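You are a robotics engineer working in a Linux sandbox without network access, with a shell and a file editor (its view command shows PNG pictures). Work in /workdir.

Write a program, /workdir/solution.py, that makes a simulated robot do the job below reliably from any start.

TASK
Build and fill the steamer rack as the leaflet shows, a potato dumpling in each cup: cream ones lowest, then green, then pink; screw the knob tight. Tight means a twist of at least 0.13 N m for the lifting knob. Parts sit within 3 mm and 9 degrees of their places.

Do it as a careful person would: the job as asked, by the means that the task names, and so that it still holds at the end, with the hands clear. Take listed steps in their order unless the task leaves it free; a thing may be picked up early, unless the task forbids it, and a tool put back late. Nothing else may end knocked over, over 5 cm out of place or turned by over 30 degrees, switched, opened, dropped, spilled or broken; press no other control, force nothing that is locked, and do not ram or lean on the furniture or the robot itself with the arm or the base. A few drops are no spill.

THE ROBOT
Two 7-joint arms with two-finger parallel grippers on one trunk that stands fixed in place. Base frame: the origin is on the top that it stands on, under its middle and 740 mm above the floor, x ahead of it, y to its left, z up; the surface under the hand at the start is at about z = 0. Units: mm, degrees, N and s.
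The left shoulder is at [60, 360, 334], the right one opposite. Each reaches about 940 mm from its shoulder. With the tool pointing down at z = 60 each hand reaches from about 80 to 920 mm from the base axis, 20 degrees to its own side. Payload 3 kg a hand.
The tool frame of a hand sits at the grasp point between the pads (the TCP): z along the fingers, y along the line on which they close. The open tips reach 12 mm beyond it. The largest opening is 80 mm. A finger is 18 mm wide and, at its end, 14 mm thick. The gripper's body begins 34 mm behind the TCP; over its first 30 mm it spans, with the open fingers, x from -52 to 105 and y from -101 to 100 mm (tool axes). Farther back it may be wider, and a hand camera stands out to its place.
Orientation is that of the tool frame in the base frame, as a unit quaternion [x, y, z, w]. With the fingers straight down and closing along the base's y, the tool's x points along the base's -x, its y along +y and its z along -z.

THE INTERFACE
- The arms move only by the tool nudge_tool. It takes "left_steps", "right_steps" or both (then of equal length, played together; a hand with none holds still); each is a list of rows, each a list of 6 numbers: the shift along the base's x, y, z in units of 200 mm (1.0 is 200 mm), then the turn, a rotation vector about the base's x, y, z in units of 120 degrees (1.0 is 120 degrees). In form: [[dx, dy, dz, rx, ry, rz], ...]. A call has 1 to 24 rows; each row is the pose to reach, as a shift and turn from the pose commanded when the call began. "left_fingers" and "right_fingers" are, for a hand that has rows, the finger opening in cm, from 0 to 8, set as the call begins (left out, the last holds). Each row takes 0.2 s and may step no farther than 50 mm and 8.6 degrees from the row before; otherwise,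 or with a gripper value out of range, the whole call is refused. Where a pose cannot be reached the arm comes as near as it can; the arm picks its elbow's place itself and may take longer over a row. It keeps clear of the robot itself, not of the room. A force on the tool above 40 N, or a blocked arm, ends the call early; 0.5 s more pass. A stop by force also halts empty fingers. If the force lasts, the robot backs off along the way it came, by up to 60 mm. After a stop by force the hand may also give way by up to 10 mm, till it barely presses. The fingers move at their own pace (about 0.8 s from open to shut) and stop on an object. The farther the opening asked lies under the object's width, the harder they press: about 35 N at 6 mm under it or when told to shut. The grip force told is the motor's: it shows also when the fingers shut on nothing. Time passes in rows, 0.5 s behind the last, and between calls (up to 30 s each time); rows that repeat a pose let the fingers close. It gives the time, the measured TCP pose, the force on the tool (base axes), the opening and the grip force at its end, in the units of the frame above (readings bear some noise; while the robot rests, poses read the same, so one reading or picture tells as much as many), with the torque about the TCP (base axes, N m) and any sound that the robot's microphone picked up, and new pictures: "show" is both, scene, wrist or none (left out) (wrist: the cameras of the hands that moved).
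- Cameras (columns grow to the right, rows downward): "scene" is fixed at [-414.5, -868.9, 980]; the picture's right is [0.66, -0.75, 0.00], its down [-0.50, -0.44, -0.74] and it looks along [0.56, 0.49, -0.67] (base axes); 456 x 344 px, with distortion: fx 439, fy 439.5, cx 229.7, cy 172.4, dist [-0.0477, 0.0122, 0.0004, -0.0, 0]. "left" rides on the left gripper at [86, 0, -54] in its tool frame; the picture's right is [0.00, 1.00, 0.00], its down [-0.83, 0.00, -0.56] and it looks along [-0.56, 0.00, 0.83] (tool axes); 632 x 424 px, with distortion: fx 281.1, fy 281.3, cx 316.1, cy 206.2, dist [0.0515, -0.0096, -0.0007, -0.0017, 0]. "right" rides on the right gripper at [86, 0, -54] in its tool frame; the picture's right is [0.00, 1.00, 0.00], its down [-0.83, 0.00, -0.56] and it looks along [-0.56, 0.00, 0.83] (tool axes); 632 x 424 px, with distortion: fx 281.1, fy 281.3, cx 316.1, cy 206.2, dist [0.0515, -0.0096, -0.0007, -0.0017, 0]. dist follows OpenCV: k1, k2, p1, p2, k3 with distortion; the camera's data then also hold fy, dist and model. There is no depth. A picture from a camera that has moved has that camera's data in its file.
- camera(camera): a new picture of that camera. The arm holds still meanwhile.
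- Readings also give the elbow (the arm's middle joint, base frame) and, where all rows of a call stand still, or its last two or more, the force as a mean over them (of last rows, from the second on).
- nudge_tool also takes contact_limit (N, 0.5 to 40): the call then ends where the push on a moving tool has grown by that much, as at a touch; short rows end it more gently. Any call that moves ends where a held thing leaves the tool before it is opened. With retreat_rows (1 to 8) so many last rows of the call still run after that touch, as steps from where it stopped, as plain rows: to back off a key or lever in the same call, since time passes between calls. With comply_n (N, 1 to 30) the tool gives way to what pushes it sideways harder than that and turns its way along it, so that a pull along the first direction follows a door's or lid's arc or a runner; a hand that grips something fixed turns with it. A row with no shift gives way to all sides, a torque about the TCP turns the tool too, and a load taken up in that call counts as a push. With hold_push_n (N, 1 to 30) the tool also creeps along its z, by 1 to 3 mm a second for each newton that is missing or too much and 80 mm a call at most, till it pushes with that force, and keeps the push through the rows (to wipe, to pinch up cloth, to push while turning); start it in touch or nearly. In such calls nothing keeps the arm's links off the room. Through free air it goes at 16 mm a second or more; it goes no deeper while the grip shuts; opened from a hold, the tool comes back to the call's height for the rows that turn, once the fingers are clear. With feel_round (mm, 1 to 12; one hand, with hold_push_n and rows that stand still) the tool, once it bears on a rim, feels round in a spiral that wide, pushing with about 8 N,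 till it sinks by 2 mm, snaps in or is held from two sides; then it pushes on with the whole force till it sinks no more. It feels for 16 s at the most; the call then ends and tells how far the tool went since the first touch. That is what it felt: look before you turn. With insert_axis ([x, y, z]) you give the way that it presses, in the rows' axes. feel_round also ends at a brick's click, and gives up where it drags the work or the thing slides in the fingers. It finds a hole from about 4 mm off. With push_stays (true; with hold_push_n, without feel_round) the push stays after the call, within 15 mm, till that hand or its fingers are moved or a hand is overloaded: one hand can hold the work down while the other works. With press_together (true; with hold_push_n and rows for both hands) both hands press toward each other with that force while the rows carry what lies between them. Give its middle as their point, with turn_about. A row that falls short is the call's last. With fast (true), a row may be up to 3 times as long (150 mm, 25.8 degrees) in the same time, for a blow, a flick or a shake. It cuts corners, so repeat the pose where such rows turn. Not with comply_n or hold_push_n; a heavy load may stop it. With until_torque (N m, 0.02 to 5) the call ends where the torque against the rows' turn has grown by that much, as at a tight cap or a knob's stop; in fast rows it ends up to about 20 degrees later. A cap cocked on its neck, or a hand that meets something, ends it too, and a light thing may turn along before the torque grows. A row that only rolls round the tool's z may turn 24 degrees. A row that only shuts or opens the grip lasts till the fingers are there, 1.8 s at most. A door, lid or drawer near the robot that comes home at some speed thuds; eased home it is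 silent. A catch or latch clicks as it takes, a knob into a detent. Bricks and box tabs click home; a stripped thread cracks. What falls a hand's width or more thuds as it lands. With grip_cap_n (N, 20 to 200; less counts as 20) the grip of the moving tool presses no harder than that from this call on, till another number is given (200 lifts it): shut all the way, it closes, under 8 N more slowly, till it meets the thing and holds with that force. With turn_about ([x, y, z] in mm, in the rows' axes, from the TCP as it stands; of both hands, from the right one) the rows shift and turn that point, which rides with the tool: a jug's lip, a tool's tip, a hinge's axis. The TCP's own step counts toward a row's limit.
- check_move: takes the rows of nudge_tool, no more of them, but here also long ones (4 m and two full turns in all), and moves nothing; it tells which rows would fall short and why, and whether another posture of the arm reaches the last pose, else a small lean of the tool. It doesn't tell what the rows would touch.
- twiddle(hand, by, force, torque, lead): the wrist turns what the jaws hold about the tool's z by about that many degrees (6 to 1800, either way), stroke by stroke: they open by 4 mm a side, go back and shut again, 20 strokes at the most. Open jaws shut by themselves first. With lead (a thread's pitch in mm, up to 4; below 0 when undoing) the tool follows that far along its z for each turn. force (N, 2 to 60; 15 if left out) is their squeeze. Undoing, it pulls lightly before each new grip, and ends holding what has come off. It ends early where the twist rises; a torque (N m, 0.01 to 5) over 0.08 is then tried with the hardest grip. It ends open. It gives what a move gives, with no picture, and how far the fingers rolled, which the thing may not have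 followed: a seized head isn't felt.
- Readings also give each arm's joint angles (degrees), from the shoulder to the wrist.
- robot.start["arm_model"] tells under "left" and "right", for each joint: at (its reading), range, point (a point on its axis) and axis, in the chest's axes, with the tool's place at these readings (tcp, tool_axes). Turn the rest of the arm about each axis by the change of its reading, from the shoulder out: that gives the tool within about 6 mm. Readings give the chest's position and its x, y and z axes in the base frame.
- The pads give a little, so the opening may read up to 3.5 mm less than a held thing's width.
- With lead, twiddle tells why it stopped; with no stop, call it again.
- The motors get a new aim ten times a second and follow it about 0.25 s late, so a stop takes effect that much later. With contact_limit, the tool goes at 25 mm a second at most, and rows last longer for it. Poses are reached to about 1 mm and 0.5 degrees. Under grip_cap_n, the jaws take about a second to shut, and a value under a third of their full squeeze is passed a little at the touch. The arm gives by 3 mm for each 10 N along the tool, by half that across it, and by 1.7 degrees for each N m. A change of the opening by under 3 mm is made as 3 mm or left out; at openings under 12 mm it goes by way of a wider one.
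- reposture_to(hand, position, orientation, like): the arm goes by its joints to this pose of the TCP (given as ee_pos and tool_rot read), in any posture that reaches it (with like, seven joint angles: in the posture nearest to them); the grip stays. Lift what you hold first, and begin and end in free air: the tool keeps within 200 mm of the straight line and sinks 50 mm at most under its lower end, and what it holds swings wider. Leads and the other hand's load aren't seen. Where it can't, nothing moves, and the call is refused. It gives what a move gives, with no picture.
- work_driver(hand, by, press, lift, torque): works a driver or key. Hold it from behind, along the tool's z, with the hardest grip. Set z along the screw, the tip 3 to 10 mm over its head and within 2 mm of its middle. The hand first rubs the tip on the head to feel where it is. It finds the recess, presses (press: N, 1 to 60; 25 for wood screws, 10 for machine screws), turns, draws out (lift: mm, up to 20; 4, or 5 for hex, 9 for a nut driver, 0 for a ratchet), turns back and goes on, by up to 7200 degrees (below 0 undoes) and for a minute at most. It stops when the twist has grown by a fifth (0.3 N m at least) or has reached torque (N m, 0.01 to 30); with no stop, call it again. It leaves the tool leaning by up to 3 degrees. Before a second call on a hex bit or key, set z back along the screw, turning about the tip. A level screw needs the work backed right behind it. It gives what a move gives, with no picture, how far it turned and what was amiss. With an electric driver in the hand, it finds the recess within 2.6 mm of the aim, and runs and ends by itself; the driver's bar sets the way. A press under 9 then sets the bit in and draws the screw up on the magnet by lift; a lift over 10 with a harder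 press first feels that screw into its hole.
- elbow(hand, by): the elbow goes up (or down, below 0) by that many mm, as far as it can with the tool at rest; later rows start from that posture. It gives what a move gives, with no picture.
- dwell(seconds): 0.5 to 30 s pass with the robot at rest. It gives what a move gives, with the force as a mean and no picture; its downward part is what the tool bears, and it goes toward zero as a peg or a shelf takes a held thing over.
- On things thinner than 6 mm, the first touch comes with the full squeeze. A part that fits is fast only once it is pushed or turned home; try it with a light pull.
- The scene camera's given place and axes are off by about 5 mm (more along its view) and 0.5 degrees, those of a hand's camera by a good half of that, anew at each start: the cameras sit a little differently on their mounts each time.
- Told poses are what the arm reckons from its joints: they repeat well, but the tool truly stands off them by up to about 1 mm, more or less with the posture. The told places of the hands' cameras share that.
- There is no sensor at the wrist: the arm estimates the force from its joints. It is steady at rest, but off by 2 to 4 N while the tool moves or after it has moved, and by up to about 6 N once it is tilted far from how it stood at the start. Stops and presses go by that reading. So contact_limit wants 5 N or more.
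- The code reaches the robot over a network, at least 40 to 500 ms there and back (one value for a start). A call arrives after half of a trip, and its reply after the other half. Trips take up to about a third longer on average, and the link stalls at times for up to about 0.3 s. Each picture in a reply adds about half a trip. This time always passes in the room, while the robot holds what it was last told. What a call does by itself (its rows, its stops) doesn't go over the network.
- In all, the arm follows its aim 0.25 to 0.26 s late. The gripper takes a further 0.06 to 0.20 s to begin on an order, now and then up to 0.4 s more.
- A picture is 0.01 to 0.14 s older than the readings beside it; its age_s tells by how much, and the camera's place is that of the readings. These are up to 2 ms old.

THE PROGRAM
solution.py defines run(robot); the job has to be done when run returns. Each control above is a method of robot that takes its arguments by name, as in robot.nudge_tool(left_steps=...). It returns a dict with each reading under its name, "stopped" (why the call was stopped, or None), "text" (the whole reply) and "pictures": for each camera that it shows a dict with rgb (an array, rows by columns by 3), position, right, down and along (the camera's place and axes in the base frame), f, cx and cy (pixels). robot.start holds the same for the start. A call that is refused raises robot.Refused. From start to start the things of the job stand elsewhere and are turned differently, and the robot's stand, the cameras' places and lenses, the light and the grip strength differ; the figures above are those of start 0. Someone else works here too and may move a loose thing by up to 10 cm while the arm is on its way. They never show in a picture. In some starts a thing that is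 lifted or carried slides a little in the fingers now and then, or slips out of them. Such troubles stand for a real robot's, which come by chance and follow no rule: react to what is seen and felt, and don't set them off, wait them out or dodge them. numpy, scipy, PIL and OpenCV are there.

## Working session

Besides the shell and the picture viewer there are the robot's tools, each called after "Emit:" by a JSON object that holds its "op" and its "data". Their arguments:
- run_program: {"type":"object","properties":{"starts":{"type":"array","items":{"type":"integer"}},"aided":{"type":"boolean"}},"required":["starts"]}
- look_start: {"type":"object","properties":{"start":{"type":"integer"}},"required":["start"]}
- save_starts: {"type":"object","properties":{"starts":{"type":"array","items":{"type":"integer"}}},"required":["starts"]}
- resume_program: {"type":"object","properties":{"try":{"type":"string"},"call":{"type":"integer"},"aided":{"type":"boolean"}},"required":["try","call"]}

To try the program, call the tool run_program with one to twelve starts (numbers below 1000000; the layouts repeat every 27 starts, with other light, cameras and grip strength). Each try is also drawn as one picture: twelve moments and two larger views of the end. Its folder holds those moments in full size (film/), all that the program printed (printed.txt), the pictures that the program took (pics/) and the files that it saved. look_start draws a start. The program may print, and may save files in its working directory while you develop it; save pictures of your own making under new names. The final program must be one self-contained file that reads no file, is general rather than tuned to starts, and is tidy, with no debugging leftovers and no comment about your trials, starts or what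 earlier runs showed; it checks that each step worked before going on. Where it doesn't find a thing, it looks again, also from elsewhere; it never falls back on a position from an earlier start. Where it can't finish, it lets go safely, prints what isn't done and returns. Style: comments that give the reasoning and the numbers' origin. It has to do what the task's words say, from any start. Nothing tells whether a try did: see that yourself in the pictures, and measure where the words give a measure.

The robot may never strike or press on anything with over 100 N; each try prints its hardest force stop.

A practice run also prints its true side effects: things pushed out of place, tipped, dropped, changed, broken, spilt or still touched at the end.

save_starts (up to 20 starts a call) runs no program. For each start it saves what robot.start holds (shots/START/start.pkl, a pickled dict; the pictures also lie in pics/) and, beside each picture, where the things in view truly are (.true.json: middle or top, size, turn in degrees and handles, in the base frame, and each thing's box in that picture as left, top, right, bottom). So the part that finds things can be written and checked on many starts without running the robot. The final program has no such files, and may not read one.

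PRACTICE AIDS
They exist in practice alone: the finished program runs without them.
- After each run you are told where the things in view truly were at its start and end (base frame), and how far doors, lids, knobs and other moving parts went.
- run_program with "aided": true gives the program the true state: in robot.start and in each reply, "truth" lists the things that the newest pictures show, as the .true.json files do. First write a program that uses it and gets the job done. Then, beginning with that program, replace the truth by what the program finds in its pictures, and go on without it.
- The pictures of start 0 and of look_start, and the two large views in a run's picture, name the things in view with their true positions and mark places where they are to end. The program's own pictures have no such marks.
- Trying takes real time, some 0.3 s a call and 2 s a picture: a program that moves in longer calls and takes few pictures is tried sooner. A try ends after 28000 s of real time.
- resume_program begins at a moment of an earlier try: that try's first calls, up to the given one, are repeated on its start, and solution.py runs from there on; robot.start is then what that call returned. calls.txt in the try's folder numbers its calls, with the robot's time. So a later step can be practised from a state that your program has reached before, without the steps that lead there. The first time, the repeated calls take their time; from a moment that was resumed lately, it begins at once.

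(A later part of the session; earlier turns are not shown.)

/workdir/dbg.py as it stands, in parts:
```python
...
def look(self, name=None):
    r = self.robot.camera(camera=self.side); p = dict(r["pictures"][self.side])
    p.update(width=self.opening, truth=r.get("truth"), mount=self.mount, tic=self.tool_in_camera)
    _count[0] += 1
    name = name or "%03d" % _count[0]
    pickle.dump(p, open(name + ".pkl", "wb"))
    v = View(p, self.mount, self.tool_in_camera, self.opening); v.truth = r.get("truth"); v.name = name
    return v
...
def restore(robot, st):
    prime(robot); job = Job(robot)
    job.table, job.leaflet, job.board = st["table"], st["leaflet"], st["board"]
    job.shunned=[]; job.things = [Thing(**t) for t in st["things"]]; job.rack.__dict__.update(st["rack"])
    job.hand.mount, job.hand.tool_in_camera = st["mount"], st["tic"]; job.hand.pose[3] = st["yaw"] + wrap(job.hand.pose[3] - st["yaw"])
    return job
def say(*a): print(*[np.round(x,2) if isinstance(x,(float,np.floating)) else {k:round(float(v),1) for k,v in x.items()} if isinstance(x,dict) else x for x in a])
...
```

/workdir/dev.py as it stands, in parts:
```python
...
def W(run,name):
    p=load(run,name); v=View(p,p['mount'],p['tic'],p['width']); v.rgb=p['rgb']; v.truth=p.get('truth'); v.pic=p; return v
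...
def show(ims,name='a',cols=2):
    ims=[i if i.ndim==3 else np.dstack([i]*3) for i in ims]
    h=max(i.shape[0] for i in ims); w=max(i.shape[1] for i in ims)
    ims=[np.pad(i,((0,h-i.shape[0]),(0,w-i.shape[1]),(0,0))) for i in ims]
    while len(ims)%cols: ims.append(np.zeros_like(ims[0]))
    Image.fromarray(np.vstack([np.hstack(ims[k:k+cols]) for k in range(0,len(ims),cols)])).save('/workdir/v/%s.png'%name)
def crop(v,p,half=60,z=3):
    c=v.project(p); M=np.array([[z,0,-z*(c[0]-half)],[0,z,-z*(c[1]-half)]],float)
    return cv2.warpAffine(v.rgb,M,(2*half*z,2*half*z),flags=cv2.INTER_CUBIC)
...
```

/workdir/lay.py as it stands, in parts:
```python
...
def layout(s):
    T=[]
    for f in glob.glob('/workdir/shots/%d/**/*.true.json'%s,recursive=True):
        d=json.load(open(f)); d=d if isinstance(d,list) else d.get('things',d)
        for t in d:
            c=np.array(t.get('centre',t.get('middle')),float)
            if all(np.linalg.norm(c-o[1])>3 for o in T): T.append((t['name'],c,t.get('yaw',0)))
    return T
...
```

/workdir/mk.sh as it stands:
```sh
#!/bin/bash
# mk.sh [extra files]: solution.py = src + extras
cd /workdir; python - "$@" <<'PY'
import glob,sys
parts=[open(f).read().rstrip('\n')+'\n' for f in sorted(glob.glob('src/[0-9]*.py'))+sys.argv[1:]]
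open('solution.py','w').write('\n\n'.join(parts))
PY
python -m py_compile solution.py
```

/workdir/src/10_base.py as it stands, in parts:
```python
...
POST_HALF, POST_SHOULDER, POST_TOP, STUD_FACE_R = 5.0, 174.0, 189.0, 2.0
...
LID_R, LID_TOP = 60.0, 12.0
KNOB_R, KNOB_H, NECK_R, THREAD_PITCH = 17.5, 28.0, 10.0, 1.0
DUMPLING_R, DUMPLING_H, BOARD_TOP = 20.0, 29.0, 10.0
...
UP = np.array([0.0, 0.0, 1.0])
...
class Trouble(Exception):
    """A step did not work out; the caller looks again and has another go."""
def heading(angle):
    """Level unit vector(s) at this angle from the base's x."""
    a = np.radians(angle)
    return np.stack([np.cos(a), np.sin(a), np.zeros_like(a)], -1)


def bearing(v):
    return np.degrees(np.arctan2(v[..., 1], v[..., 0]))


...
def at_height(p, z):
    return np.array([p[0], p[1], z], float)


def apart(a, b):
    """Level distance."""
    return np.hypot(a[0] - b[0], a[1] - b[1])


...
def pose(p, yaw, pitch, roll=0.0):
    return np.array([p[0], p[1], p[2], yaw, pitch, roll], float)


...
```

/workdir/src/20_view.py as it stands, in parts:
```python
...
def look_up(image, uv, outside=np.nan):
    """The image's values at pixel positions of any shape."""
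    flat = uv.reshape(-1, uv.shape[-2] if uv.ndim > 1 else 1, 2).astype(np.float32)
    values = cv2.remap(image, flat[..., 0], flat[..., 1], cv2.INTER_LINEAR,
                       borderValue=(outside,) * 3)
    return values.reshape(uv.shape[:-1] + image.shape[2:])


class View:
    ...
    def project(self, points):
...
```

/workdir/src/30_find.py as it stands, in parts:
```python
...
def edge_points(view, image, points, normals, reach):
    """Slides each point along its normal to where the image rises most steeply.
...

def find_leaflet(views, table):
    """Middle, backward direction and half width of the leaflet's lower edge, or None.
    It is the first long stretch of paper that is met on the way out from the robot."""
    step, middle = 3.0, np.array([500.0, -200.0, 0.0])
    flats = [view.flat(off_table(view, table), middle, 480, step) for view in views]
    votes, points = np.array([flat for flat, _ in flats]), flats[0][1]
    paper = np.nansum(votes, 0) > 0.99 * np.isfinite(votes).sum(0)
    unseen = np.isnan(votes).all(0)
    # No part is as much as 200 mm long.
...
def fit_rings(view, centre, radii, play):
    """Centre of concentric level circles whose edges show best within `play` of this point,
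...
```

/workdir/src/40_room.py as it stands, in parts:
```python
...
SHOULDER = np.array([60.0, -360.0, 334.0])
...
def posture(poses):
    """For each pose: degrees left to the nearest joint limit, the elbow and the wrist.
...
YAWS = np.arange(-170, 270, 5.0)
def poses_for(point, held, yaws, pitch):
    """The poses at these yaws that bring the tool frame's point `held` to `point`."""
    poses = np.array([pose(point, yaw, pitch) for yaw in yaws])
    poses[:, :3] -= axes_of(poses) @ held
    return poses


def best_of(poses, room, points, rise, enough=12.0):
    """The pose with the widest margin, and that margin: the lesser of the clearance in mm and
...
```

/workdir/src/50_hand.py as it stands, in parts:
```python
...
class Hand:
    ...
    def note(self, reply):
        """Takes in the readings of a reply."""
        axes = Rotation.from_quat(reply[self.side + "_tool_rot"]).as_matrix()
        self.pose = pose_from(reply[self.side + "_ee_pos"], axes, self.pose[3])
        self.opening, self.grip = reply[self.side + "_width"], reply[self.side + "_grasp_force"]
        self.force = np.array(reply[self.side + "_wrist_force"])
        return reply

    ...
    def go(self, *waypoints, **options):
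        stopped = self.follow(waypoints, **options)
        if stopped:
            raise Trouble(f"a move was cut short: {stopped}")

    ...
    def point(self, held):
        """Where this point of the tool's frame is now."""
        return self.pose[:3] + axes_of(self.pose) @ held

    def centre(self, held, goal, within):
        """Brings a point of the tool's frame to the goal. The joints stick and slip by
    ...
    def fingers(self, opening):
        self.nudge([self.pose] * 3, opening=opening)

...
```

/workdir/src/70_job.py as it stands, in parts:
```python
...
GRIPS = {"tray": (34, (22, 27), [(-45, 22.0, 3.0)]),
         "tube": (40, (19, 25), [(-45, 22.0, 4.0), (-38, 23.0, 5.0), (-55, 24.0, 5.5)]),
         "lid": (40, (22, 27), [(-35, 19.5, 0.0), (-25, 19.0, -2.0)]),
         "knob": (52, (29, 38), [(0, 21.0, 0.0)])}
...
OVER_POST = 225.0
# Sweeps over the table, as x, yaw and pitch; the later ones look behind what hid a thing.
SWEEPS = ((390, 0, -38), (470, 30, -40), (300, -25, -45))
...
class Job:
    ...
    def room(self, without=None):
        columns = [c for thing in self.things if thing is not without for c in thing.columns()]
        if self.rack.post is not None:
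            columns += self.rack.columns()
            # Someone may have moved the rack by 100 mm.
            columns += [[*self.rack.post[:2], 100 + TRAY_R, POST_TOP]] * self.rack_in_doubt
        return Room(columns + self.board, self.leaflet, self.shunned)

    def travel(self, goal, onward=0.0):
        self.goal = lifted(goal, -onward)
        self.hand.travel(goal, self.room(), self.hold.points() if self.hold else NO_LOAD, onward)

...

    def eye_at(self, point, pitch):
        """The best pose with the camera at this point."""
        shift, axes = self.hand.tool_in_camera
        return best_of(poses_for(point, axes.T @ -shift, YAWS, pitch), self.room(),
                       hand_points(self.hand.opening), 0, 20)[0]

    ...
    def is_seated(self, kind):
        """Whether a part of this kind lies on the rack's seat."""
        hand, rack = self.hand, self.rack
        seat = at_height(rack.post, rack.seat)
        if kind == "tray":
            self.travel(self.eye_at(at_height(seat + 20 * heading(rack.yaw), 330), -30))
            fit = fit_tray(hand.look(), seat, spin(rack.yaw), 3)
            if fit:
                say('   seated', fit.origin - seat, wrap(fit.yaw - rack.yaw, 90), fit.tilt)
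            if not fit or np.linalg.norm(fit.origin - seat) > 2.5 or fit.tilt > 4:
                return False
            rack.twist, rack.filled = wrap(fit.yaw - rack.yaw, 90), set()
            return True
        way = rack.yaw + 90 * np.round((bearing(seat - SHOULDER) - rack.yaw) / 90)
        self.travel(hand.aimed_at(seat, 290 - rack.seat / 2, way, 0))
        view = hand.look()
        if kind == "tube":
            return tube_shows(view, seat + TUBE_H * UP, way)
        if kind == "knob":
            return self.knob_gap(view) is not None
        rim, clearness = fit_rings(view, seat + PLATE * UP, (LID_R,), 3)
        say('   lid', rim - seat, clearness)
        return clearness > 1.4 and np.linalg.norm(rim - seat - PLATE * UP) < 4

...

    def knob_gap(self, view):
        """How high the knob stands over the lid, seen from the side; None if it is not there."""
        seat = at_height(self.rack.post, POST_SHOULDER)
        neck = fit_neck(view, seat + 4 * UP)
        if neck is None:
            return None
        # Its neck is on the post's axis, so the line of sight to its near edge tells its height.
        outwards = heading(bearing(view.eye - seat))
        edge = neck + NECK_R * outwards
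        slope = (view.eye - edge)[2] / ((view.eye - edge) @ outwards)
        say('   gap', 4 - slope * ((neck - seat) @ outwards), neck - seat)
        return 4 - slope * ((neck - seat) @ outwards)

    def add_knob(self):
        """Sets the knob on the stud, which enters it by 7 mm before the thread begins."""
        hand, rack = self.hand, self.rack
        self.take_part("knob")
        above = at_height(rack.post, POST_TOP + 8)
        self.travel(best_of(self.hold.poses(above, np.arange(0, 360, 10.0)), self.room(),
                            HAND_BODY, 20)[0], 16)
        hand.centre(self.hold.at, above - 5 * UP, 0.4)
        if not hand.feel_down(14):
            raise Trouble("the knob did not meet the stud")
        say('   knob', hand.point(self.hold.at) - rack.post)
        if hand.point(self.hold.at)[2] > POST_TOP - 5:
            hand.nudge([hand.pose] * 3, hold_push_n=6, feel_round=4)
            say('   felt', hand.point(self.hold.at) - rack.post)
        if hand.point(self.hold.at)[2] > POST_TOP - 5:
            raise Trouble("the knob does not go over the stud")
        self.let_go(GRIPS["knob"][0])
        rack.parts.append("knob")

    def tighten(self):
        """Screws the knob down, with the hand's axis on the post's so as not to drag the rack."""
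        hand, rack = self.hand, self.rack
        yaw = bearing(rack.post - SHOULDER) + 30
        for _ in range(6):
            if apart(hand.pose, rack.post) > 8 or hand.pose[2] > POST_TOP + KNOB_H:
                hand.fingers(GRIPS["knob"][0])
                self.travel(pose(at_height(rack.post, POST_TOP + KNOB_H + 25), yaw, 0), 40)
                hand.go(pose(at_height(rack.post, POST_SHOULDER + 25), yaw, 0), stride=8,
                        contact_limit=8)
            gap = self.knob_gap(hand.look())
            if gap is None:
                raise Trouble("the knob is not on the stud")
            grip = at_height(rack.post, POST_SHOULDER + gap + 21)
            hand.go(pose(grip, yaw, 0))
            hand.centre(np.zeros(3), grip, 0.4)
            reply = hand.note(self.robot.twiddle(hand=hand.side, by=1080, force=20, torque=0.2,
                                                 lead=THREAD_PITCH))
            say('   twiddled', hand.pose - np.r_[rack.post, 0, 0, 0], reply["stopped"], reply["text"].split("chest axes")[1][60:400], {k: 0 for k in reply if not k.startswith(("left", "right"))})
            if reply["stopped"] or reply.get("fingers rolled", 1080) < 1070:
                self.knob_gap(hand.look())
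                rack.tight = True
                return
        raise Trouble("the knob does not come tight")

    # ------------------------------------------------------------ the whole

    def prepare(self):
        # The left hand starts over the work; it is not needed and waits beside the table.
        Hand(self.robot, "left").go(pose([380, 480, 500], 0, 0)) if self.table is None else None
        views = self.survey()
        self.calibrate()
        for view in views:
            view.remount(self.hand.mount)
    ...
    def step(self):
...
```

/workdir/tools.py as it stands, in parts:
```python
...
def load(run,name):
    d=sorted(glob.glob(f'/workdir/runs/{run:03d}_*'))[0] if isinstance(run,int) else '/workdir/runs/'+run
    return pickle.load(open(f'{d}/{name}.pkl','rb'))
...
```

```bash
cd /workdir && cat > ex12.py <<'E'
def run(robot):
    job=restore(robot,pickle.load(open('/workdir/runs/018_start29/state01.pkl','rb'))); H=job.hand
    r=job.rack; r.post=np.array([347.3,-234.0,0.])
    def T():
        t=robot.camera(camera='scene').get('truth') or []
        return [(x['name'][:12],x['centre'],x['yaw']) for x in t if 'foot' in x['name'] or 'knob' in x['name']]
    print(T())
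    H.centre(np.zeros(3),at_height(r.post,H.pose[2]),0.4)
    rep=H.note(robot.twiddle(hand='right',by=1080,force=20,torque=0.06,lead=1.0))
    print(H.pose,H.opening,rep['t'],rep['text'].split('chest axes')[1][52:], T())
    H.look()
    H.centre(np.zeros(3),at_height(r.post,H.pose[2]),0.4)
    H.fingers(0); print('grip',H.opening,H.grip,H.force)
    def turn(deg,rows,**o):
        rep=H.note(robot.nudge_tool(right_steps=[[0,0,0,0,0,-deg*min(k+1,rows)/rows/120] for k in range(rows+2)],**o))
        print(H.pose,H.force,rep['right_moment'],rep['stopped'],T())
    turn(0,6,hold_push_n=20)
    for k in range(10): turn(5,3,hold_push_n=20)
    for k in range(3): turn(20,10,hold_push_n=20,until_torque=0.3)
E
./mk.sh dbg.py ex12.py
```

```text
(no output)
```

Emit:
{"op": "resume_program", "data": {"try": "023_start29", "call": 49, "aided": true}}

```text
start 29: the program ran to its end; ended at 291 s after 50 calls; force stops 0; side effects: steam knob is still touched; picture: runs/025_start29/film.png
truly, at the start (base frame, mm): steamer foot middle [348.0, -232.0, 94.0], turned -95.0 degrees; plain dumpling middle [224.0, -610.0, 25.0], turned -89.0 degrees; plain dumpling middle [368.0, -606.0, 25.0], turned -89.0 degrees; plain dumpling middle [296.0, -608.0, 25.0], turned -89.0 degrees; plain dumpling middle [221.0, -474.0, 25.0], turned -89.0 degrees; steamer tray middle [244.0, -24.0, 9.0], turned -81.0 degrees; spacer tube middle [181.0, -142.0, 14.0], turned -81.0 degrees; spinach dumpling middle [366.0, -538.0, 25.0], turned -89.0 degrees; spinach dumpling middle [363.0, -402.0, 25.0], turned -89.0 degrees; spinach dumpling middle [223.0, -542.0, 25.0], turned -89.0 degrees; spinach dumpling middle [295.0, -540.0, 25.0], turned -89.0 degrees;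 steamer tray middle [449.0, -19.0, 9.0], turned -103.0 degrees; spacer tube middle [225.0, -168.0, 14.0], turned -110.0 degrees; beet dumpling middle [293.0, -472.0, 25.0], turned -89.0 degrees; beet dumpling middle [365.0, -470.0, 25.0], turned -89.0 degrees; beet dumpling middle [220.0, -406.0, 25.0], turned -89.0 degrees
truly, at the end (base frame, mm): steamer foot middle [331.0, -224.0, 98.0], turned -120.0 degrees; plain dumpling middle [224.0, -610.0, 25.0], turned -89.0 degrees; plain dumpling middle [368.0, -606.0, 25.0], turned -89.0 degrees; plain dumpling middle [296.0, -608.0, 25.0], turned -89.0 degrees; plain dumpling middle [221.0, -474.0, 25.0], turned -89.0 degrees; steamer tray middle [244.0, -24.0, 9.0], turned -81.0 degrees; spacer tube middle [181.0, -142.0, 14.0], turned -81.0 degrees; spinach dumpling middle [366.0, -538.0, 25.0], turned -89.0 degrees; spinach dumpling middle [363.0, -402.0, 25.0], turned -89.0 degrees; spinach dumpling middle [223.0, -542.0, 25.0], turned -89.0 degrees; spinach dumpling middle [295.0, -540.0, 25.0], turned -89.0 degrees; steamer tray middle [449.0, -19.0, 9.0], turned -103.0 degrees; spacer tube middle [225.0, -168.0, 14.0], turned -110.0 degrees; beet dumpling middle [293.0, -472.0, 25.0], turned -89.0 degrees; beet dumpling middle [365.0, -470.0, 25.0], turned -89.0 degrees; beet dumpling middle [220.0, -406.0, 25.0], turned -89.0 degrees
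[('steamer foot', [347.0, -234.0, 94.0], -98.0)]
[ 347.   -234.4   197.7    46.41   -0.29   -1.25] 53.7 247.4 ]
fingers rolled: 1.0
strokes: 2
stopped: the twist at the wrist rose to the torque asked for [('steamer foot', [347.0, -235.0, 94.0], -98.0)]
grip 34.6 24.7 [ 1.2 -1.8  0.1]
[ 347.9  -233.6   198.6    46.52   -0.12   -1.44] [-5.5 -6.1 19.5] [-0.05, -0.14, 0.14] None [('steamer foot', [347.0, -235.0, 94.0], -98.0)]
[ 348.4  -233.2   197.6    42.3    -0.36   -1.58] [-4.  -1.9 19.4] [0.02, 0.02, 0.54] None [('steamer foot', [347.0, -235.0, 94.0], -98.0)]
[ 348.3  -233.3   197.3    37.08   -0.44   -0.94] [-4.4 -3.2 21.9] [-0.01, 0.38, 0.34] None [('steamer foot', [347.0, -235.0, 94.0], -98.0)]
[ 348.2  -233.3   197.1    32.16   -0.22   -0.77] [-6.  -2.7 21.4] [0.42, 0.03, 0.38] None [('steamer foot', [347.0, -234.0, 94.0], -98.0)]
[ 349.3  -233.2   195.6    26.35   -0.06   -1.28] [-0.6 -4.3 17.7] [0.05, -0.04, -0.11] None [('steamer foot', [347.0, -234.0, 94.0], -98.0)]
[ 349.9  -233.1   194.6    21.67   -0.08   -1.62] [-2.5 -1.9 20.7] [-0.35, -0.36, 0.33] None [('steamer foot', [347.0, -234.0, 94.0], -98.0)]
[ 350.9  -233.2   194.7    17.14    0.2    -1.77] [ 6.2 -2.3 21.3] [-0.38, 0.01, 0.26] None [('steamer foot', [347.0, -234.0, 94.0], -98.0)]
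[ 350.8  -233.3   194.9    12.52    0.15   -1.75] [ 4.9 -4.8 20.3] [-0.29, -0.13, 0.43] None [('steamer foot', [346.0, -235.0, 95.0], -100.0)]
[ 350.2  -234.2   195.      7.45   -0.12   -1.83] [ 3.1 -5.8 20. ] [-0.4, 0.17, 0.55] None [('steamer foot', [345.0, -236.0, 95.0], -102.0)]
[ 347.7  -234.5   194.5     2.06   -0.26   -1.83] [-4.5 -6.7 19.1] [-0.38, 0.25, 0.18] None [('steamer foot', [341.0, -235.0, 94.0], -106.0)]
[ 347.9  -234.6   194.3    -2.76   -0.53   -1.62] [-6.7 -8.9 21.4] [-0.28, -0.15, 0.26] None [('steamer foot', [340.0, -234.0, 94.0], -107.0)]
[ 348.   -234.8   181.9   -23.55   -0.44   -1.26] [ 1.1 -1.3 -1.6] [0.01, -0.15, -0.09] stopped in row 12 (right hand): the held thing left the tool; the commanded pose is now the measured one [('steamer foot', [332.0, -229.0, 99.0], -110.0)]
[ 351.   -235.    174.5   -29.33   -0.74   -1.26] [ 1.6 -1.8  2.9] [0.06, -0.18, 0.18] stopped in row 5 (right hand): the torque grew by the amount asked; the commanded pose is now the measured one [('steamer foot', [334.0, -229.0, 98.0], -111.0)]
[ 351.1  -235.7   173.6   -49.04   -0.85   -0.89] [-4.9 -8.4 18.6] [0.55, -0.14, 0.1] None [('steamer foot', [331.0, -224.0, 98.0], -120.0)]
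```

```bash
cd /workdir && cat > t8.py <<'E'
from dev import *
for post in ([380,-215],[400,-290],[330,-130],[420,-230]):
    post=np.array([*post,0.])
    print(post, [(w,[round(float(posture(np.array([pose(post+r*heading(w)+[0,-720,z],w,-80)]))[0][0])) for r,z in ((55,87),(145,87),(145,300))]) for w in range(40,150,15)])
ims=[]
for n in ('001','002','003','004'):
    v=W('024_start29',n); ims.append(v.rgb)
show(ims)
E
python t8.py
```

```text
[ 380. -215.    0.] [(40, [11, 11, 11]), (55, [11, 11, 11]), (70, [11, 11, 11]), (85, [-6, 2, -2]), (100, [-9, -10, -7]), (115, [-27, -26, -91]), (130, [-16, -17, -24]), (145, [-13, -18, -18])]
[ 400. -290.    0.] [(40, [11, 11, 11]), (55, [11, 11, 11]), (70, [11, 11, 11]), (85, [-2, 2, -1]), (100, [-4, -9, -7]), (115, [-34, -31, -100]), (130, [-10, -12, -17]), (145, [-15, -19, -19])]
[ 330. -130.    0.] [(40, [11, 11, 11]), (55, [11, 11, 11]), (70, [11, 11, 11]), (85, [-4, 7, 0]), (100, [-12, -9, -8]), (115, [-27, -24, -81]), (130, [-18, -14, -28]), (145, [-14, -20, -20])]
[ 420. -230.    0.] [(40, [11, 11, 11]), (55, [11, 11, 11]), (70, [11, 11, 11]), (85, [4, 8, 11]), (100, [-5, -7, -5]), (115, [-20, -22, -31]), (130, [-17, -19, -29]), (145, [-11, -15, -15])]
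```

View /workdir/v/a.png

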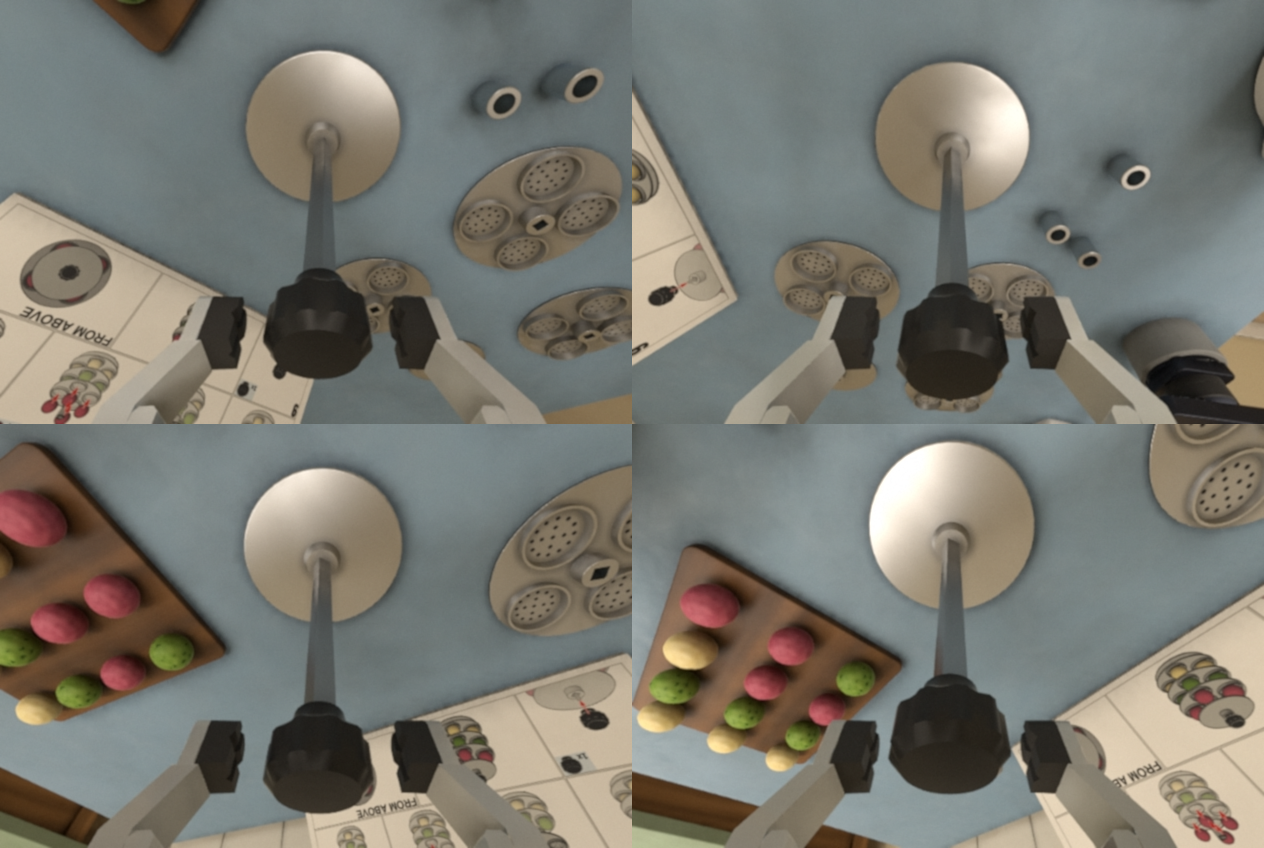

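```bash
cd /workdir && python - <<'E'
import re
p='src/30_find.py'; s=open(p).read()
s=s.replace('''def find_leaflet(''','''def knob_gap(view, post):
    """How far the knob stands above the lid's hub, from the height at which its black neck
    ends in a view from the side; None if there is no knob on the stud."""
    facing = heading(bearing(view.eye - post) + np.linspace(-40, 40, 17))
    near = at_height(post, POST_SHOULDER + 4) + NECK_R * facing
    found, _ = edge_points(view, view.grey, near, np.tile(-UP, (17, 1)), 8.0)
    if len(found) < 11:
        return None
    above, below = (np.median(look_up(view.grey, view.project(found + dz * UP))) for dz in (3, -3))
    say('   gap', np.median(found[:, 2]) - POST_SHOULDER, np.std(found[:, 2]), below - above)
    return np.median(found[:, 2]) - POST_SHOULDER if below - above > 0.5 else None


def find_leaflet(''')
open(p,'w').write(s)
p='src/70_job.py'; s=open(p).read()
a=s.index('    def knob_gap(self, view):'); b=s.index('    def add_knob(self):')
s=s[:a]+'''    def look_at_knob(self):
        """The knob's gap, seen from 30 degrees above the level so that its head hides nothing."""
        self.travel(self.eye_at(at_height(self.rack.post, POST_SHOULDER), 26, 170))
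        return knob_gap(self.hand.look(), self.rack.post)

'''+s[b:]
s=s.replace('''    def eye_at(self, point, pitch):
        """The best pose with the camera at this point."""
        shift, axes = self.hand.tool_in_camera
        return best_of(poses_for(point, axes.T @ -shift, YAWS, pitch), self.room(),
''','''    def eye_at(self, point, pitch, distance=0.0):
        """The best pose with the camera at this point, or aimed at it from a distance."""
        shift, axes = self.hand.tool_in_camera
        return best_of(poses_for(point, axes.T @ (distance * UP - shift), YAWS, pitch), self.room(),
''')
s=s.replace('''        way = rack.yaw + 90 * np.round((bearing(seat - SHOULDER) - rack.yaw) / 90)
''','''        if kind == "knob":
            return self.look_at_knob() is not None
        way = rack.yaw + 90 * np.round((bearing(seat - SHOULDER) - rack.yaw) / 90)
''').replace('''        if kind == "knob":
            return self.knob_gap(view) is not None
''','')
open(p,'w').write(s)
E
cat > ex12.py <<'E'
def run(robot):
    job=restore(robot,pickle.load(open('/workdir/runs/022_start29/state20.pkl','rb'))); H=job.hand; r=job.rack
    def T():
        t=robot.camera(camera='scene').get('truth') or []
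        return [(x['name'][:12],x['centre'],x['yaw'],x['tilt']) for x in t if 'foot' in x['name'] or 'knob' in x['name'] or 'cover' in x['name']]
    print(r.post,r.yaw,r.parts,T()); r.parts.pop(); print('lid seated',job.is_seated('lid')); r.parts.append('lid')
    print('no knob',job.look_at_knob())
    job.add_knob(); print('call',robot.n,T())
    print('knob',job.look_at_knob())
    yaw=bearing(r.post-SHOULDER)+30; rolled=0
    job.travel(pose(at_height(r.post,POST_TOP+KNOB_H+25),yaw,0),40)
    for k in range(5):
        grip=at_height(r.post,POST_SHOULDER+21+max(7.5-rolled/360,0))
        H.go(pose(grip,yaw,0),stride=8); 
        rim,c=fit_rings(H.look(),at_height(r.post,165),(LID_R,),3); print('rim',rim-r.post,c)
        H.centre(np.zeros(3),grip,0.4)
        rep=H.note(robot.twiddle(hand='right',by=1080,force=20,torque=0.25,lead=1.0)); rolled+=rep['fingers rolled']
        print(robot.n,H.pose,H.opening,rep['t'],rep['text'].split('chest axes')[1][54:].replace('\n',';'), T())
        if rep['stopped']: break
    print('knob',job.look_at_knob(),T())
E
./mk.sh dbg.py ex12.py
```

```text
(no output)
```

Emit:
{"op": "resume_program", "data": {"try": "022_start29", "call": 545, "aided": true}}

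```text
start 29: the program ran to its end; ended at 1061 s after 57 calls; force stops 0; side effects: none; picture: runs/026_start29/film.png
truly, at the start (base frame, mm): steamer foot middle [348.0, -232.0, 94.0], turned -95.0 degrees; plain dumpling middle [224.0, -610.0, 25.0], turned -89.0 degrees; plain dumpling middle [368.0, -606.0, 25.0], turned -89.0 degrees; plain dumpling middle [296.0, -608.0, 25.0], turned -89.0 degrees; plain dumpling middle [221.0, -474.0, 25.0], turned -89.0 degrees; steamer tray middle [244.0, -24.0, 9.0], turned -81.0 degrees; spacer tube middle [181.0, -142.0, 14.0], turned -81.0 degrees; spinach dumpling middle [366.0, -538.0, 25.0], turned -89.0 degrees; spinach dumpling middle [363.0, -402.0, 25.0], turned -89.0 degrees; spinach dumpling middle [223.0, -542.0, 25.0], turned -89.0 degrees; spinach dumpling middle [295.0, -540.0, 25.0], turned -89.0 degrees; steamer tray middle [449.0, -19.0, 9.0], turned -103.0 degrees; spacer tube middle [225.0, -168.0, 14.0], turned -110.0 degrees; beet dumpling middle [293.0, -472.0, 25.0], turned -89.0 degrees; beet dumpling middle [365.0, -470.0, 25.0], turned -89.0 degrees; beet dumpling middle [220.0, -406.0, 25.0], turned -89.0 degrees
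truly, at the end (base frame, mm): steamer foot middle [395.0, -216.0, 94.0], turned -67.0 degrees; plain dumpling middle [375.0, -259.0, 41.0], turned -129.0 degrees; steamer tray middle [395.0, -216.0, 79.0], turned -156.0 degrees; spinach dumpling middle [379.0, -260.0, 87.0], turned -124.0 degrees; steamer tray middle [395.0, -216.0, 33.0], turned -161.0 degrees; beet dumpling middle [439.0, -234.0, 133.0], turned -44.0 degrees; beet dumpling middle [378.0, -261.0, 133.0], turned -143.0 degrees; beet dumpling middle [351.0, -200.0, 133.0], turned 26.0 degrees; steamer tray middle [395.0, -217.0, 125.0], turned -157.0 degrees; drip cover middle [395.0, -216.0, 169.0], turned -67.0 degrees; lifting knob middle [395.0, -216.0, 190.0], turned -124.0 degrees; steamer leaflet middle [692.0, -177.0, 133.0], turned -83.0 degrees; dumpling board middle [294.0, -506.0, 5.0], turned -89.0 degrees
[ 395.81 -217.33    0.  ] 22.513107018129972 ['tray', 'tube', 'tray', 'tube', 'tray', 'tube', 'lid'] [('steamer foot', [395.0, -216.0, 94.0], -67.0, 0), ('drip cover', [395.0, -216.0, 169.0], -67.0, 0), ('lifting knob', [509.0, -349.0, 14.0], -107.0, 0)]
   lid [-0.34  0.07  3.  ] 1.66
lid seated True
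   gap 1.72 2.09 0.25
no knob None
   seen knob [ 510.38 -349.36    0.  ] [ 2.84 -4.5   0.  ] 0.0
   seen knob [ 510.63 -349.28    0.  ] [0.25 0.08 0.  ] 0.0
   grip [ 510.63 -349.28   21.      0.      0.      0.  ] [0.67 0.48 0.6 ] 34.2 25.2
   in hand [ 0.19 -0.1   0.  ] [0. 0. 0.]
   knob [ -0.27  -0.12 188.7 ]
   felt [  0.61   1.62 181.8 ]
call <function Robot.__getattr__.<locals>.call at 0x7f54fd77fc40> [('steamer foot', [395.0, -216.0, 94.0], -67.0, 0), ('drip cover', [395.0, -216.0, 169.0], -67.0, 0), ('lifting knob', [395.0, -216.0, 196.0], -57.0, 0)]
   gap 1.72 3.27 0.68
knob 1.7184150204062405
rim [ -0.41   0.04 165.  ] 1.443013949559294
<function Robot.__getattr__.<locals>.call at 0x7f54fd77fc40> [ 395.3  -216.7   199.6  -117.07   -0.05    0.57] 53.4 954.8 fingers rolled: 1070.0;strokes: 7 [('steamer foot', [395.0, -216.0, 94.0], -67.0, 0), ('drip cover', [395.0, -216.0, 169.0], -67.0, 0), ('lifting knob', [395.0, -216.0, 193.0], -43.0, 0)]
rim [ -0.35   0.03 164.65] 1.4490807587623986
<function Robot.__getattr__.<locals>.call at 0x7f54fd77fc40> [ 395.2  -216.3   195.8  -117.58   -0.08   -0.35] 54.2 1031.5 fingers rolled: 1070.0;strokes: 7 [('steamer foot', [395.0, -216.0, 94.0], -67.0, 0), ('drip cover', [395.0, -216.0, 169.0], -67.0, 0), ('lifting knob', [395.0, -216.0, 190.0], -34.0, 0)]
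rim [ -0.41  -0.07 165.  ] 1.4854596351423324
<function Robot.__getattr__.<locals>.call at 0x7f54fd77fc40> [ 394.6  -216.2   196.2   -49.69    0.16    0.2 ] 54.5 1053.8 fingers rolled: 85.0;strokes: 3;stopped: the twist at the wrist rose to the torque asked for [('steamer foot', [395.0, -216.0, 94.0], -67.0, 0), ('drip cover', [395.0, -216.0, 169.0], -67.0, 0), ('lifting knob', [395.0, -216.0, 190.0], -124.0, 0)]
   gap 1.57 0.09 1.6
knob 1.565999845415348 [('steamer foot', [395.0, -216.0, 94.0], -67.0, 0), ('drip cover', [395.0, -216.0, 169.0], -67.0, 0), ('lifting knob', [395.0, -216.0, 190.0], -124.0, 0)]
```

```bash
cd /workdir; ls runs/026_start29/*.pkl; grep -h -A12 'drip cover' shots/0/pics/*scene*.true.json | head -30; cat > t8.py <<'E'
from dev import *
import glob
ns=sorted(os.path.basename(f)[:3] for f in glob.glob('runs/026_start29/0*.pkl'))
post=np.array([395.81,-217.33,0])
ims=[]
for n in ns:
    v=W('026_start29',n); print(n,v.eye-post)
    if abs(v.eye[2]-259)<5 and apart(v.eye,post)>120: ims.append(crop(v,at_height(post,182),50,4)); last=v
show(ims,cols=3)
E
python t8.py
```

```text
runs/026_start29/001.pkl
runs/026_start29/002.pkl
runs/026_start29/003.pkl
runs/026_start29/004.pkl
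runs/026_start29/005.pkl
runs/026_start29/006.pkl
runs/026_start29/007.pkl
runs/026_start29/008.pkl
runs/026_start29/009.pkl
runs/026_start29/010.pkl
001 [-111.32  -47.61  334.51]
002 [   0.78 -150.8   256.62]
003 [  23.13 -121.93  107.01]
004 [  25.9  -134.45  106.3 ]
005 [  26.5  -133.38  110.13]
006 [   0.98 -151.09  257.01]
007 [-52.05 -72.21 256.51]
008 [-52.55 -71.91 253.22]
009 [-52.14 -72.71 250.61]
010 [   0.38 -150.88  256.6 ]
```

View /workdir/v/a.png

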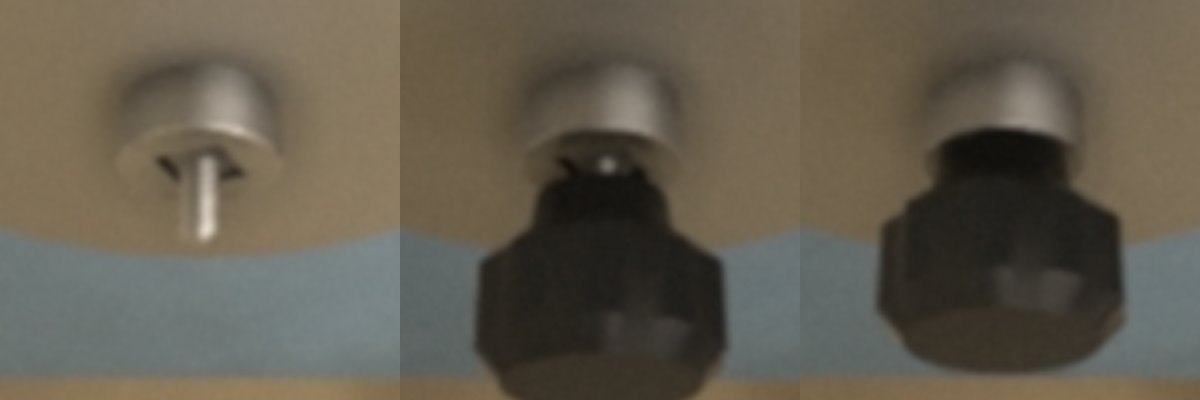

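```bash
cd /workdir && python - <<'E'
p='src/30_find.py'; s=open(p).read()
a=s.index('def knob_gap('); b=s.index('def find_leaflet(')
s=s[:a]+'''def knob_gap(view, post):
    """How far the knob stands above its seat, or None if there is none on the stud. Seen from
    the side, its black head overhangs the neck and stands out against the bright lid."""
    offsets = np.outer([1, -1], np.linspace(13, 15, 5)).reshape(-1, 1)
    seated = at_height(post, KNOB_SEAT + 5) + offsets * heading(bearing(view.eye - post) + 90)
    found, _ = edge_points(view, view.grey, seated + 3 * UP, np.tile(-UP, (10, 1)), 10.0)
    if len(found) < 8:
        return None
    above, below = (np.median(look_up(view.grey, view.project(found + dz * UP))) for dz in (4, -4))
    say('   gap', found[:, 2] - seated[0, 2], below - above)
    return found[:, 2].mean() - seated[0, 2] if below - above > 0.5 else None


'''+s[b:]
open(p,'w').write(s)
p='src/10_base.py'; s=open(p).read()
s=s.replace('KNOB_R, KNOB_H, NECK_R, THREAD_PITCH = 17.5, 28.0, 10.0, 1.0','KNOB_R, KNOB_H, NECK_R, KNOB_SEAT, THREAD_PITCH = 17.5, 28.0, 10.0, 175.6, 1.0')
open(p,'w').write(s)
E
cat > t8.py <<'E'
from dev import *
post=np.array([395.81,-217.33,0])
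for n in ('002','006','010'): print(knob_gap(W('026_start29',n),post))
import lay
print([(n,c) for n,c,y in lay.layout(0) if 'cover' in n or 'knob' in n])
E
python t8.py; grep -l -i 'end\|goal\|target' shots/0/pics/*.json start0/pics/*.json
```

```text
   gap [-3.79  4.64  4.63  4.47  5.79 -3.78  7.19  7.06  1.71] -0.049487114
None
   gap [8.12 8.78 9.18 9.52 9.88 8.2  8.68 9.08 9.51 9.87] 0.8885
9.081245459290216
   gap [1.3  1.43 1.63 3.66 3.94 1.62 1.92 2.22 2.52 2.82] 0.91081524
2.306655033119
[]
```

```bash
cd /workdir && python - <<'E'
p='src/30_find.py'; s=open(p).read()
s=s.replace("KNOB_SEAT + 5) + offsets","KNOB_SEAT + 7.5) + offsets")
open(p,'w').write(s)
p='src/70_job.py'; s=open(p).read()
a=s.index('    def tighten(self):'); b=s.index('    # ------------------------------------------------------------ the whole')
s=s[:a]+'''    def tighten(self):
        """Screws the knob down, with the hand's axis on the post's so as not to drag the rack."""
        hand, rack = self.hand, self.rack
        gap = self.look_at_knob()
        if gap is None:
            raise Trouble("the knob is not on the stud")
        yaw = bearing(rack.post - SHOULDER) + 30
        hand.fingers(GRIPS["knob"][0])
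        self.travel(pose(at_height(rack.post, POST_TOP + KNOB_H + 20), yaw, 0), 40)
        for twist in TWISTS:
            middle, _ = fit_rings(hand.look(), at_height(rack.post, rack.rim[1]), (LID_R,), 12)
            say('   lid', middle - rack.post, _)
            if apart(middle, rack.post) > 5:
                raise Trouble("the rack has been moved")
            rack.post = at_height(middle, 0)
            grip = at_height(middle, KNOB_SEAT + max(gap, 0) + 20)
            hand.go(pose(grip, yaw, 0), stride=12, contact_limit=10)
            hand.centre(np.zeros(3), grip, 0.4)
            reply = hand.note(self.robot.twiddle(hand=hand.side, by=1000, force=20, torque=twist,
                                                 lead=THREAD_PITCH))
            say('   twiddled', hand.pose - np.r_[rack.post, 0, 0, 0], reply["stopped"], reply["fingers rolled"], reply["strokes"])
            gap -= reply["fingers rolled"] / 360 * THREAD_PITCH
            if reply["stopped"]:
                break
        gap = self.look_at_knob()
        if "twist" not in (reply["stopped"] or "") or gap is None or gap > 1.5:
            raise Trouble("the knob has not come tight on its seat")
        rack.tight = True

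'''+s[b:]
s=s.replace('''# Sweeps over''','''# The twist asked for, call by call: well over the 0.13 N m, as the arm only estimates it.
# The filled rack stands that by its weight; should it turn along, less is asked.
TWISTS = (0.3, 0.3, 0.3, 0.25, 0.2)
# Sweeps over''')
open(p,'w').write(s)
E
cat > ex12.py <<'E'
def run(robot):
    job=restore(robot,pickle.load(open('/workdir/runs/022_start29/state20.pkl','rb'))); H=job.hand; r=job.rack
    def T():
        t=robot.camera(camera='scene').get('truth') or []
        return [(x['name'][:12],x['centre'],x['yaw'],x['tilt']) for x in t if 'foot' in x['name'] or 'knob' in x['name']]
    job.step(); print(T()); job.step(); print(T(), r.next)
    yaw=bearing(r.post-SHOULDER)+30
    job.travel(pose(at_height(r.post,POST_TOP+KNOB_H+20),yaw,0),40)
    for tq in (0.2,0.3,0.3,0.4,0.5,0.7,1.0):
        grip=at_height(r.post,KNOB_SEAT+20)
        H.go(pose(grip,yaw,0),stride=8); H.centre(np.zeros(3),grip,0.4)
        rep=H.note(robot.twiddle(hand='right',by=60,force=20,torque=tq,lead=1.0))
        print(tq,H.pose,rep['text'].split('chest axes')[1][54:].replace('\n',';'), T())
    print('knob',job.look_at_knob(),T())
E
./mk.sh dbg.py ex12.py
```

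```text
(no output)
```

Emit:
{"op": "resume_program", "data": {"try": "022_start29", "call": 545, "aided": true}}

```text
start 29: the program ran to its end; ended at 1183 s after 93 calls; force stops 0; side effects: none; picture: runs/027_start29/film.png
truly, at the start (base frame, mm): steamer foot middle [348.0, -232.0, 94.0], turned -95.0 degrees; plain dumpling middle [224.0, -610.0, 25.0], turned -89.0 degrees; plain dumpling middle [368.0, -606.0, 25.0], turned -89.0 degrees; plain dumpling middle [296.0, -608.0, 25.0], turned -89.0 degrees; plain dumpling middle [221.0, -474.0, 25.0], turned -89.0 degrees; steamer tray middle [244.0, -24.0, 9.0], turned -81.0 degrees; spacer tube middle [181.0, -142.0, 14.0], turned -81.0 degrees; spinach dumpling middle [366.0, -538.0, 25.0], turned -89.0 degrees; spinach dumpling middle [363.0, -402.0, 25.0], turned -89.0 degrees; spinach dumpling middle [223.0, -542.0, 25.0], turned -89.0 degrees; spinach dumpling middle [295.0, -540.0, 25.0], turned -89.0 degrees; steamer tray middle [449.0, -19.0, 9.0], turned -103.0 degrees; spacer tube middle [225.0, -168.0, 14.0], turned -110.0 degrees; beet dumpling middle [293.0, -472.0, 25.0], turned -89.0 degrees; beet dumpling middle [365.0, -470.0, 25.0], turned -89.0 degrees; beet dumpling middle [220.0, -406.0, 25.0], turned -89.0 degrees
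truly, at the end (base frame, mm): steamer foot middle [395.0, -217.0, 94.0], turned -67.0 degrees; plain dumpling middle [376.0, -259.0, 41.0], turned -129.0 degrees; steamer tray middle [395.0, -217.0, 79.0], turned -157.0 degrees; spinach dumpling middle [380.0, -260.0, 87.0], turned -125.0 degrees; steamer tray middle [395.0, -217.0, 33.0], turned -161.0 degrees; beet dumpling middle [439.0, -234.0, 133.0], turned -45.0 degrees; beet dumpling middle [379.0, -261.0, 133.0], turned -143.0 degrees; beet dumpling middle [353.0, -200.0, 133.0], turned 26.0 degrees; steamer tray middle [395.0, -217.0, 125.0], turned -158.0 degrees; drip cover middle [395.0, -216.0, 169.0], turned -68.0 degrees; lifting knob middle [395.0, -217.0, 190.0], turned -131.0 degrees; steamer leaflet middle [692.0, -177.0, 133.0], turned -83.0 degrees; dumpling board middle [294.0, -506.0, 5.0], turned -89.0 degrees
0. 0.]
   knob [ -0.87   0.23 188.5 ]
   felt [  0.88   1.15 181.9 ]
[('steamer foot', [395.0, -217.0, 94.0], -67.0, 0), ('lifting knob', [395.0, -217.0, 196.0], -56.0, 0)]
   gap [5.18 5.66 6.26 6.76 7.14 6.14 6.56 6.89 7.25 7.55] 0.91
   lid [ -0.3   0.  165. ] 1.86
   twiddled [  0.09   0.53 198.5  -47.53  -0.99   0.82] None 1000.0 7
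   lid [  0.24   0.2  164.64] 1.79
   twiddled [ -0.25   0.53 196.1  -47.64   0.67  -0.96] None 1000.0 7
   lid [ -0.36  -0.11 164.66] 1.75
   twiddled [  0.11   0.94 195.3   52.98   0.26   0.  ] the twist at the wrist rose to the torque asked for 225.0 4
   gap [-1.74 -1.44 -1.14 -0.89 -0.63 -0.31 -0.09  0.17  0.46  0.7 ] 0.92
[('steamer foot', [395.0, -217.0, 94.0], -67.0, 0), ('lifting knob', [395.0, -217.0, 190.0], -119.0, 0)] None
0.2 [ 394.9  -217.1   194.8    51.8     0.2     0.16] fingers rolled: 0.0;strokes: 2;stopped: the twist at the wrist rose to the torque asked for [('steamer foot', [395.0, -217.0, 94.0], -67.0, 0), ('lifting knob', [395.0, -217.0, 190.0], -121.0, 0)]
0.3 [ 395.4  -216.7   195.3    49.65   -0.26   -0.01] fingers rolled: 2.0;strokes: 2;stopped: the twist at the wrist rose to the torque asked for [('steamer foot', [395.0, -217.0, 94.0], -67.0, 0), ('lifting knob', [395.0, -217.0, 190.0], -122.0, 0)]
0.3 [ 395.5  -216.5   195.4    45.54   -0.11    0.04] fingers rolled: 1.0;strokes: 2;stopped: the twist at the wrist rose to the torque asked for [('steamer foot', [395.0, -217.0, 94.0], -67.0, 0), ('lifting knob', [395.0, -217.0, 190.0], -124.0, 0)]
0.4 [ 396.1  -216.4   194.9    30.74   -0.11    0.03] fingers rolled: 60.0;strokes: 2 [('steamer foot', [395.0, -217.0, 94.0], -67.0, 0), ('lifting knob', [395.0, -217.0, 190.0], -129.0, 0)]
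0.5 [ 396.5  -216.8   194.8    -7.     -0.11   -0.01] fingers rolled: 60.0;strokes: 1 [('steamer foot', [395.0, -217.0, 94.0], -67.0, 0), ('lifting knob', [395.0, -217.0, 190.0], -130.0, 0)]
0.7 [ 393.9  -216.4   196.1    -6.88   -0.23   -0.01] fingers rolled: 60.0;strokes: 1 [('steamer foot', [395.0, -217.0, 94.0], -67.0, 0), ('lifting knob', [395.0, -217.0, 190.0], -131.0, 0)]
1.0 [ 395.3  -216.6   195.7    -6.77    0.21    0.36] fingers rolled: 60.0;strokes: 1 [('steamer foot', [395.0, -217.0, 94.0], -67.0, 0), ('lifting knob', [395.0, -217.0, 190.0], -131.0, 0)]
   gap [-1.6  -1.27 -0.53 -0.06  0.34  0.12  0.48  0.82  1.14  1.47] 0.84
knob 0.09160248376426239 [('steamer foot', [395.0, -217.0, 94.0], -67.0, 0), ('lifting knob', [395.0, -217.0, 190.0], -131.0, 0)]
```

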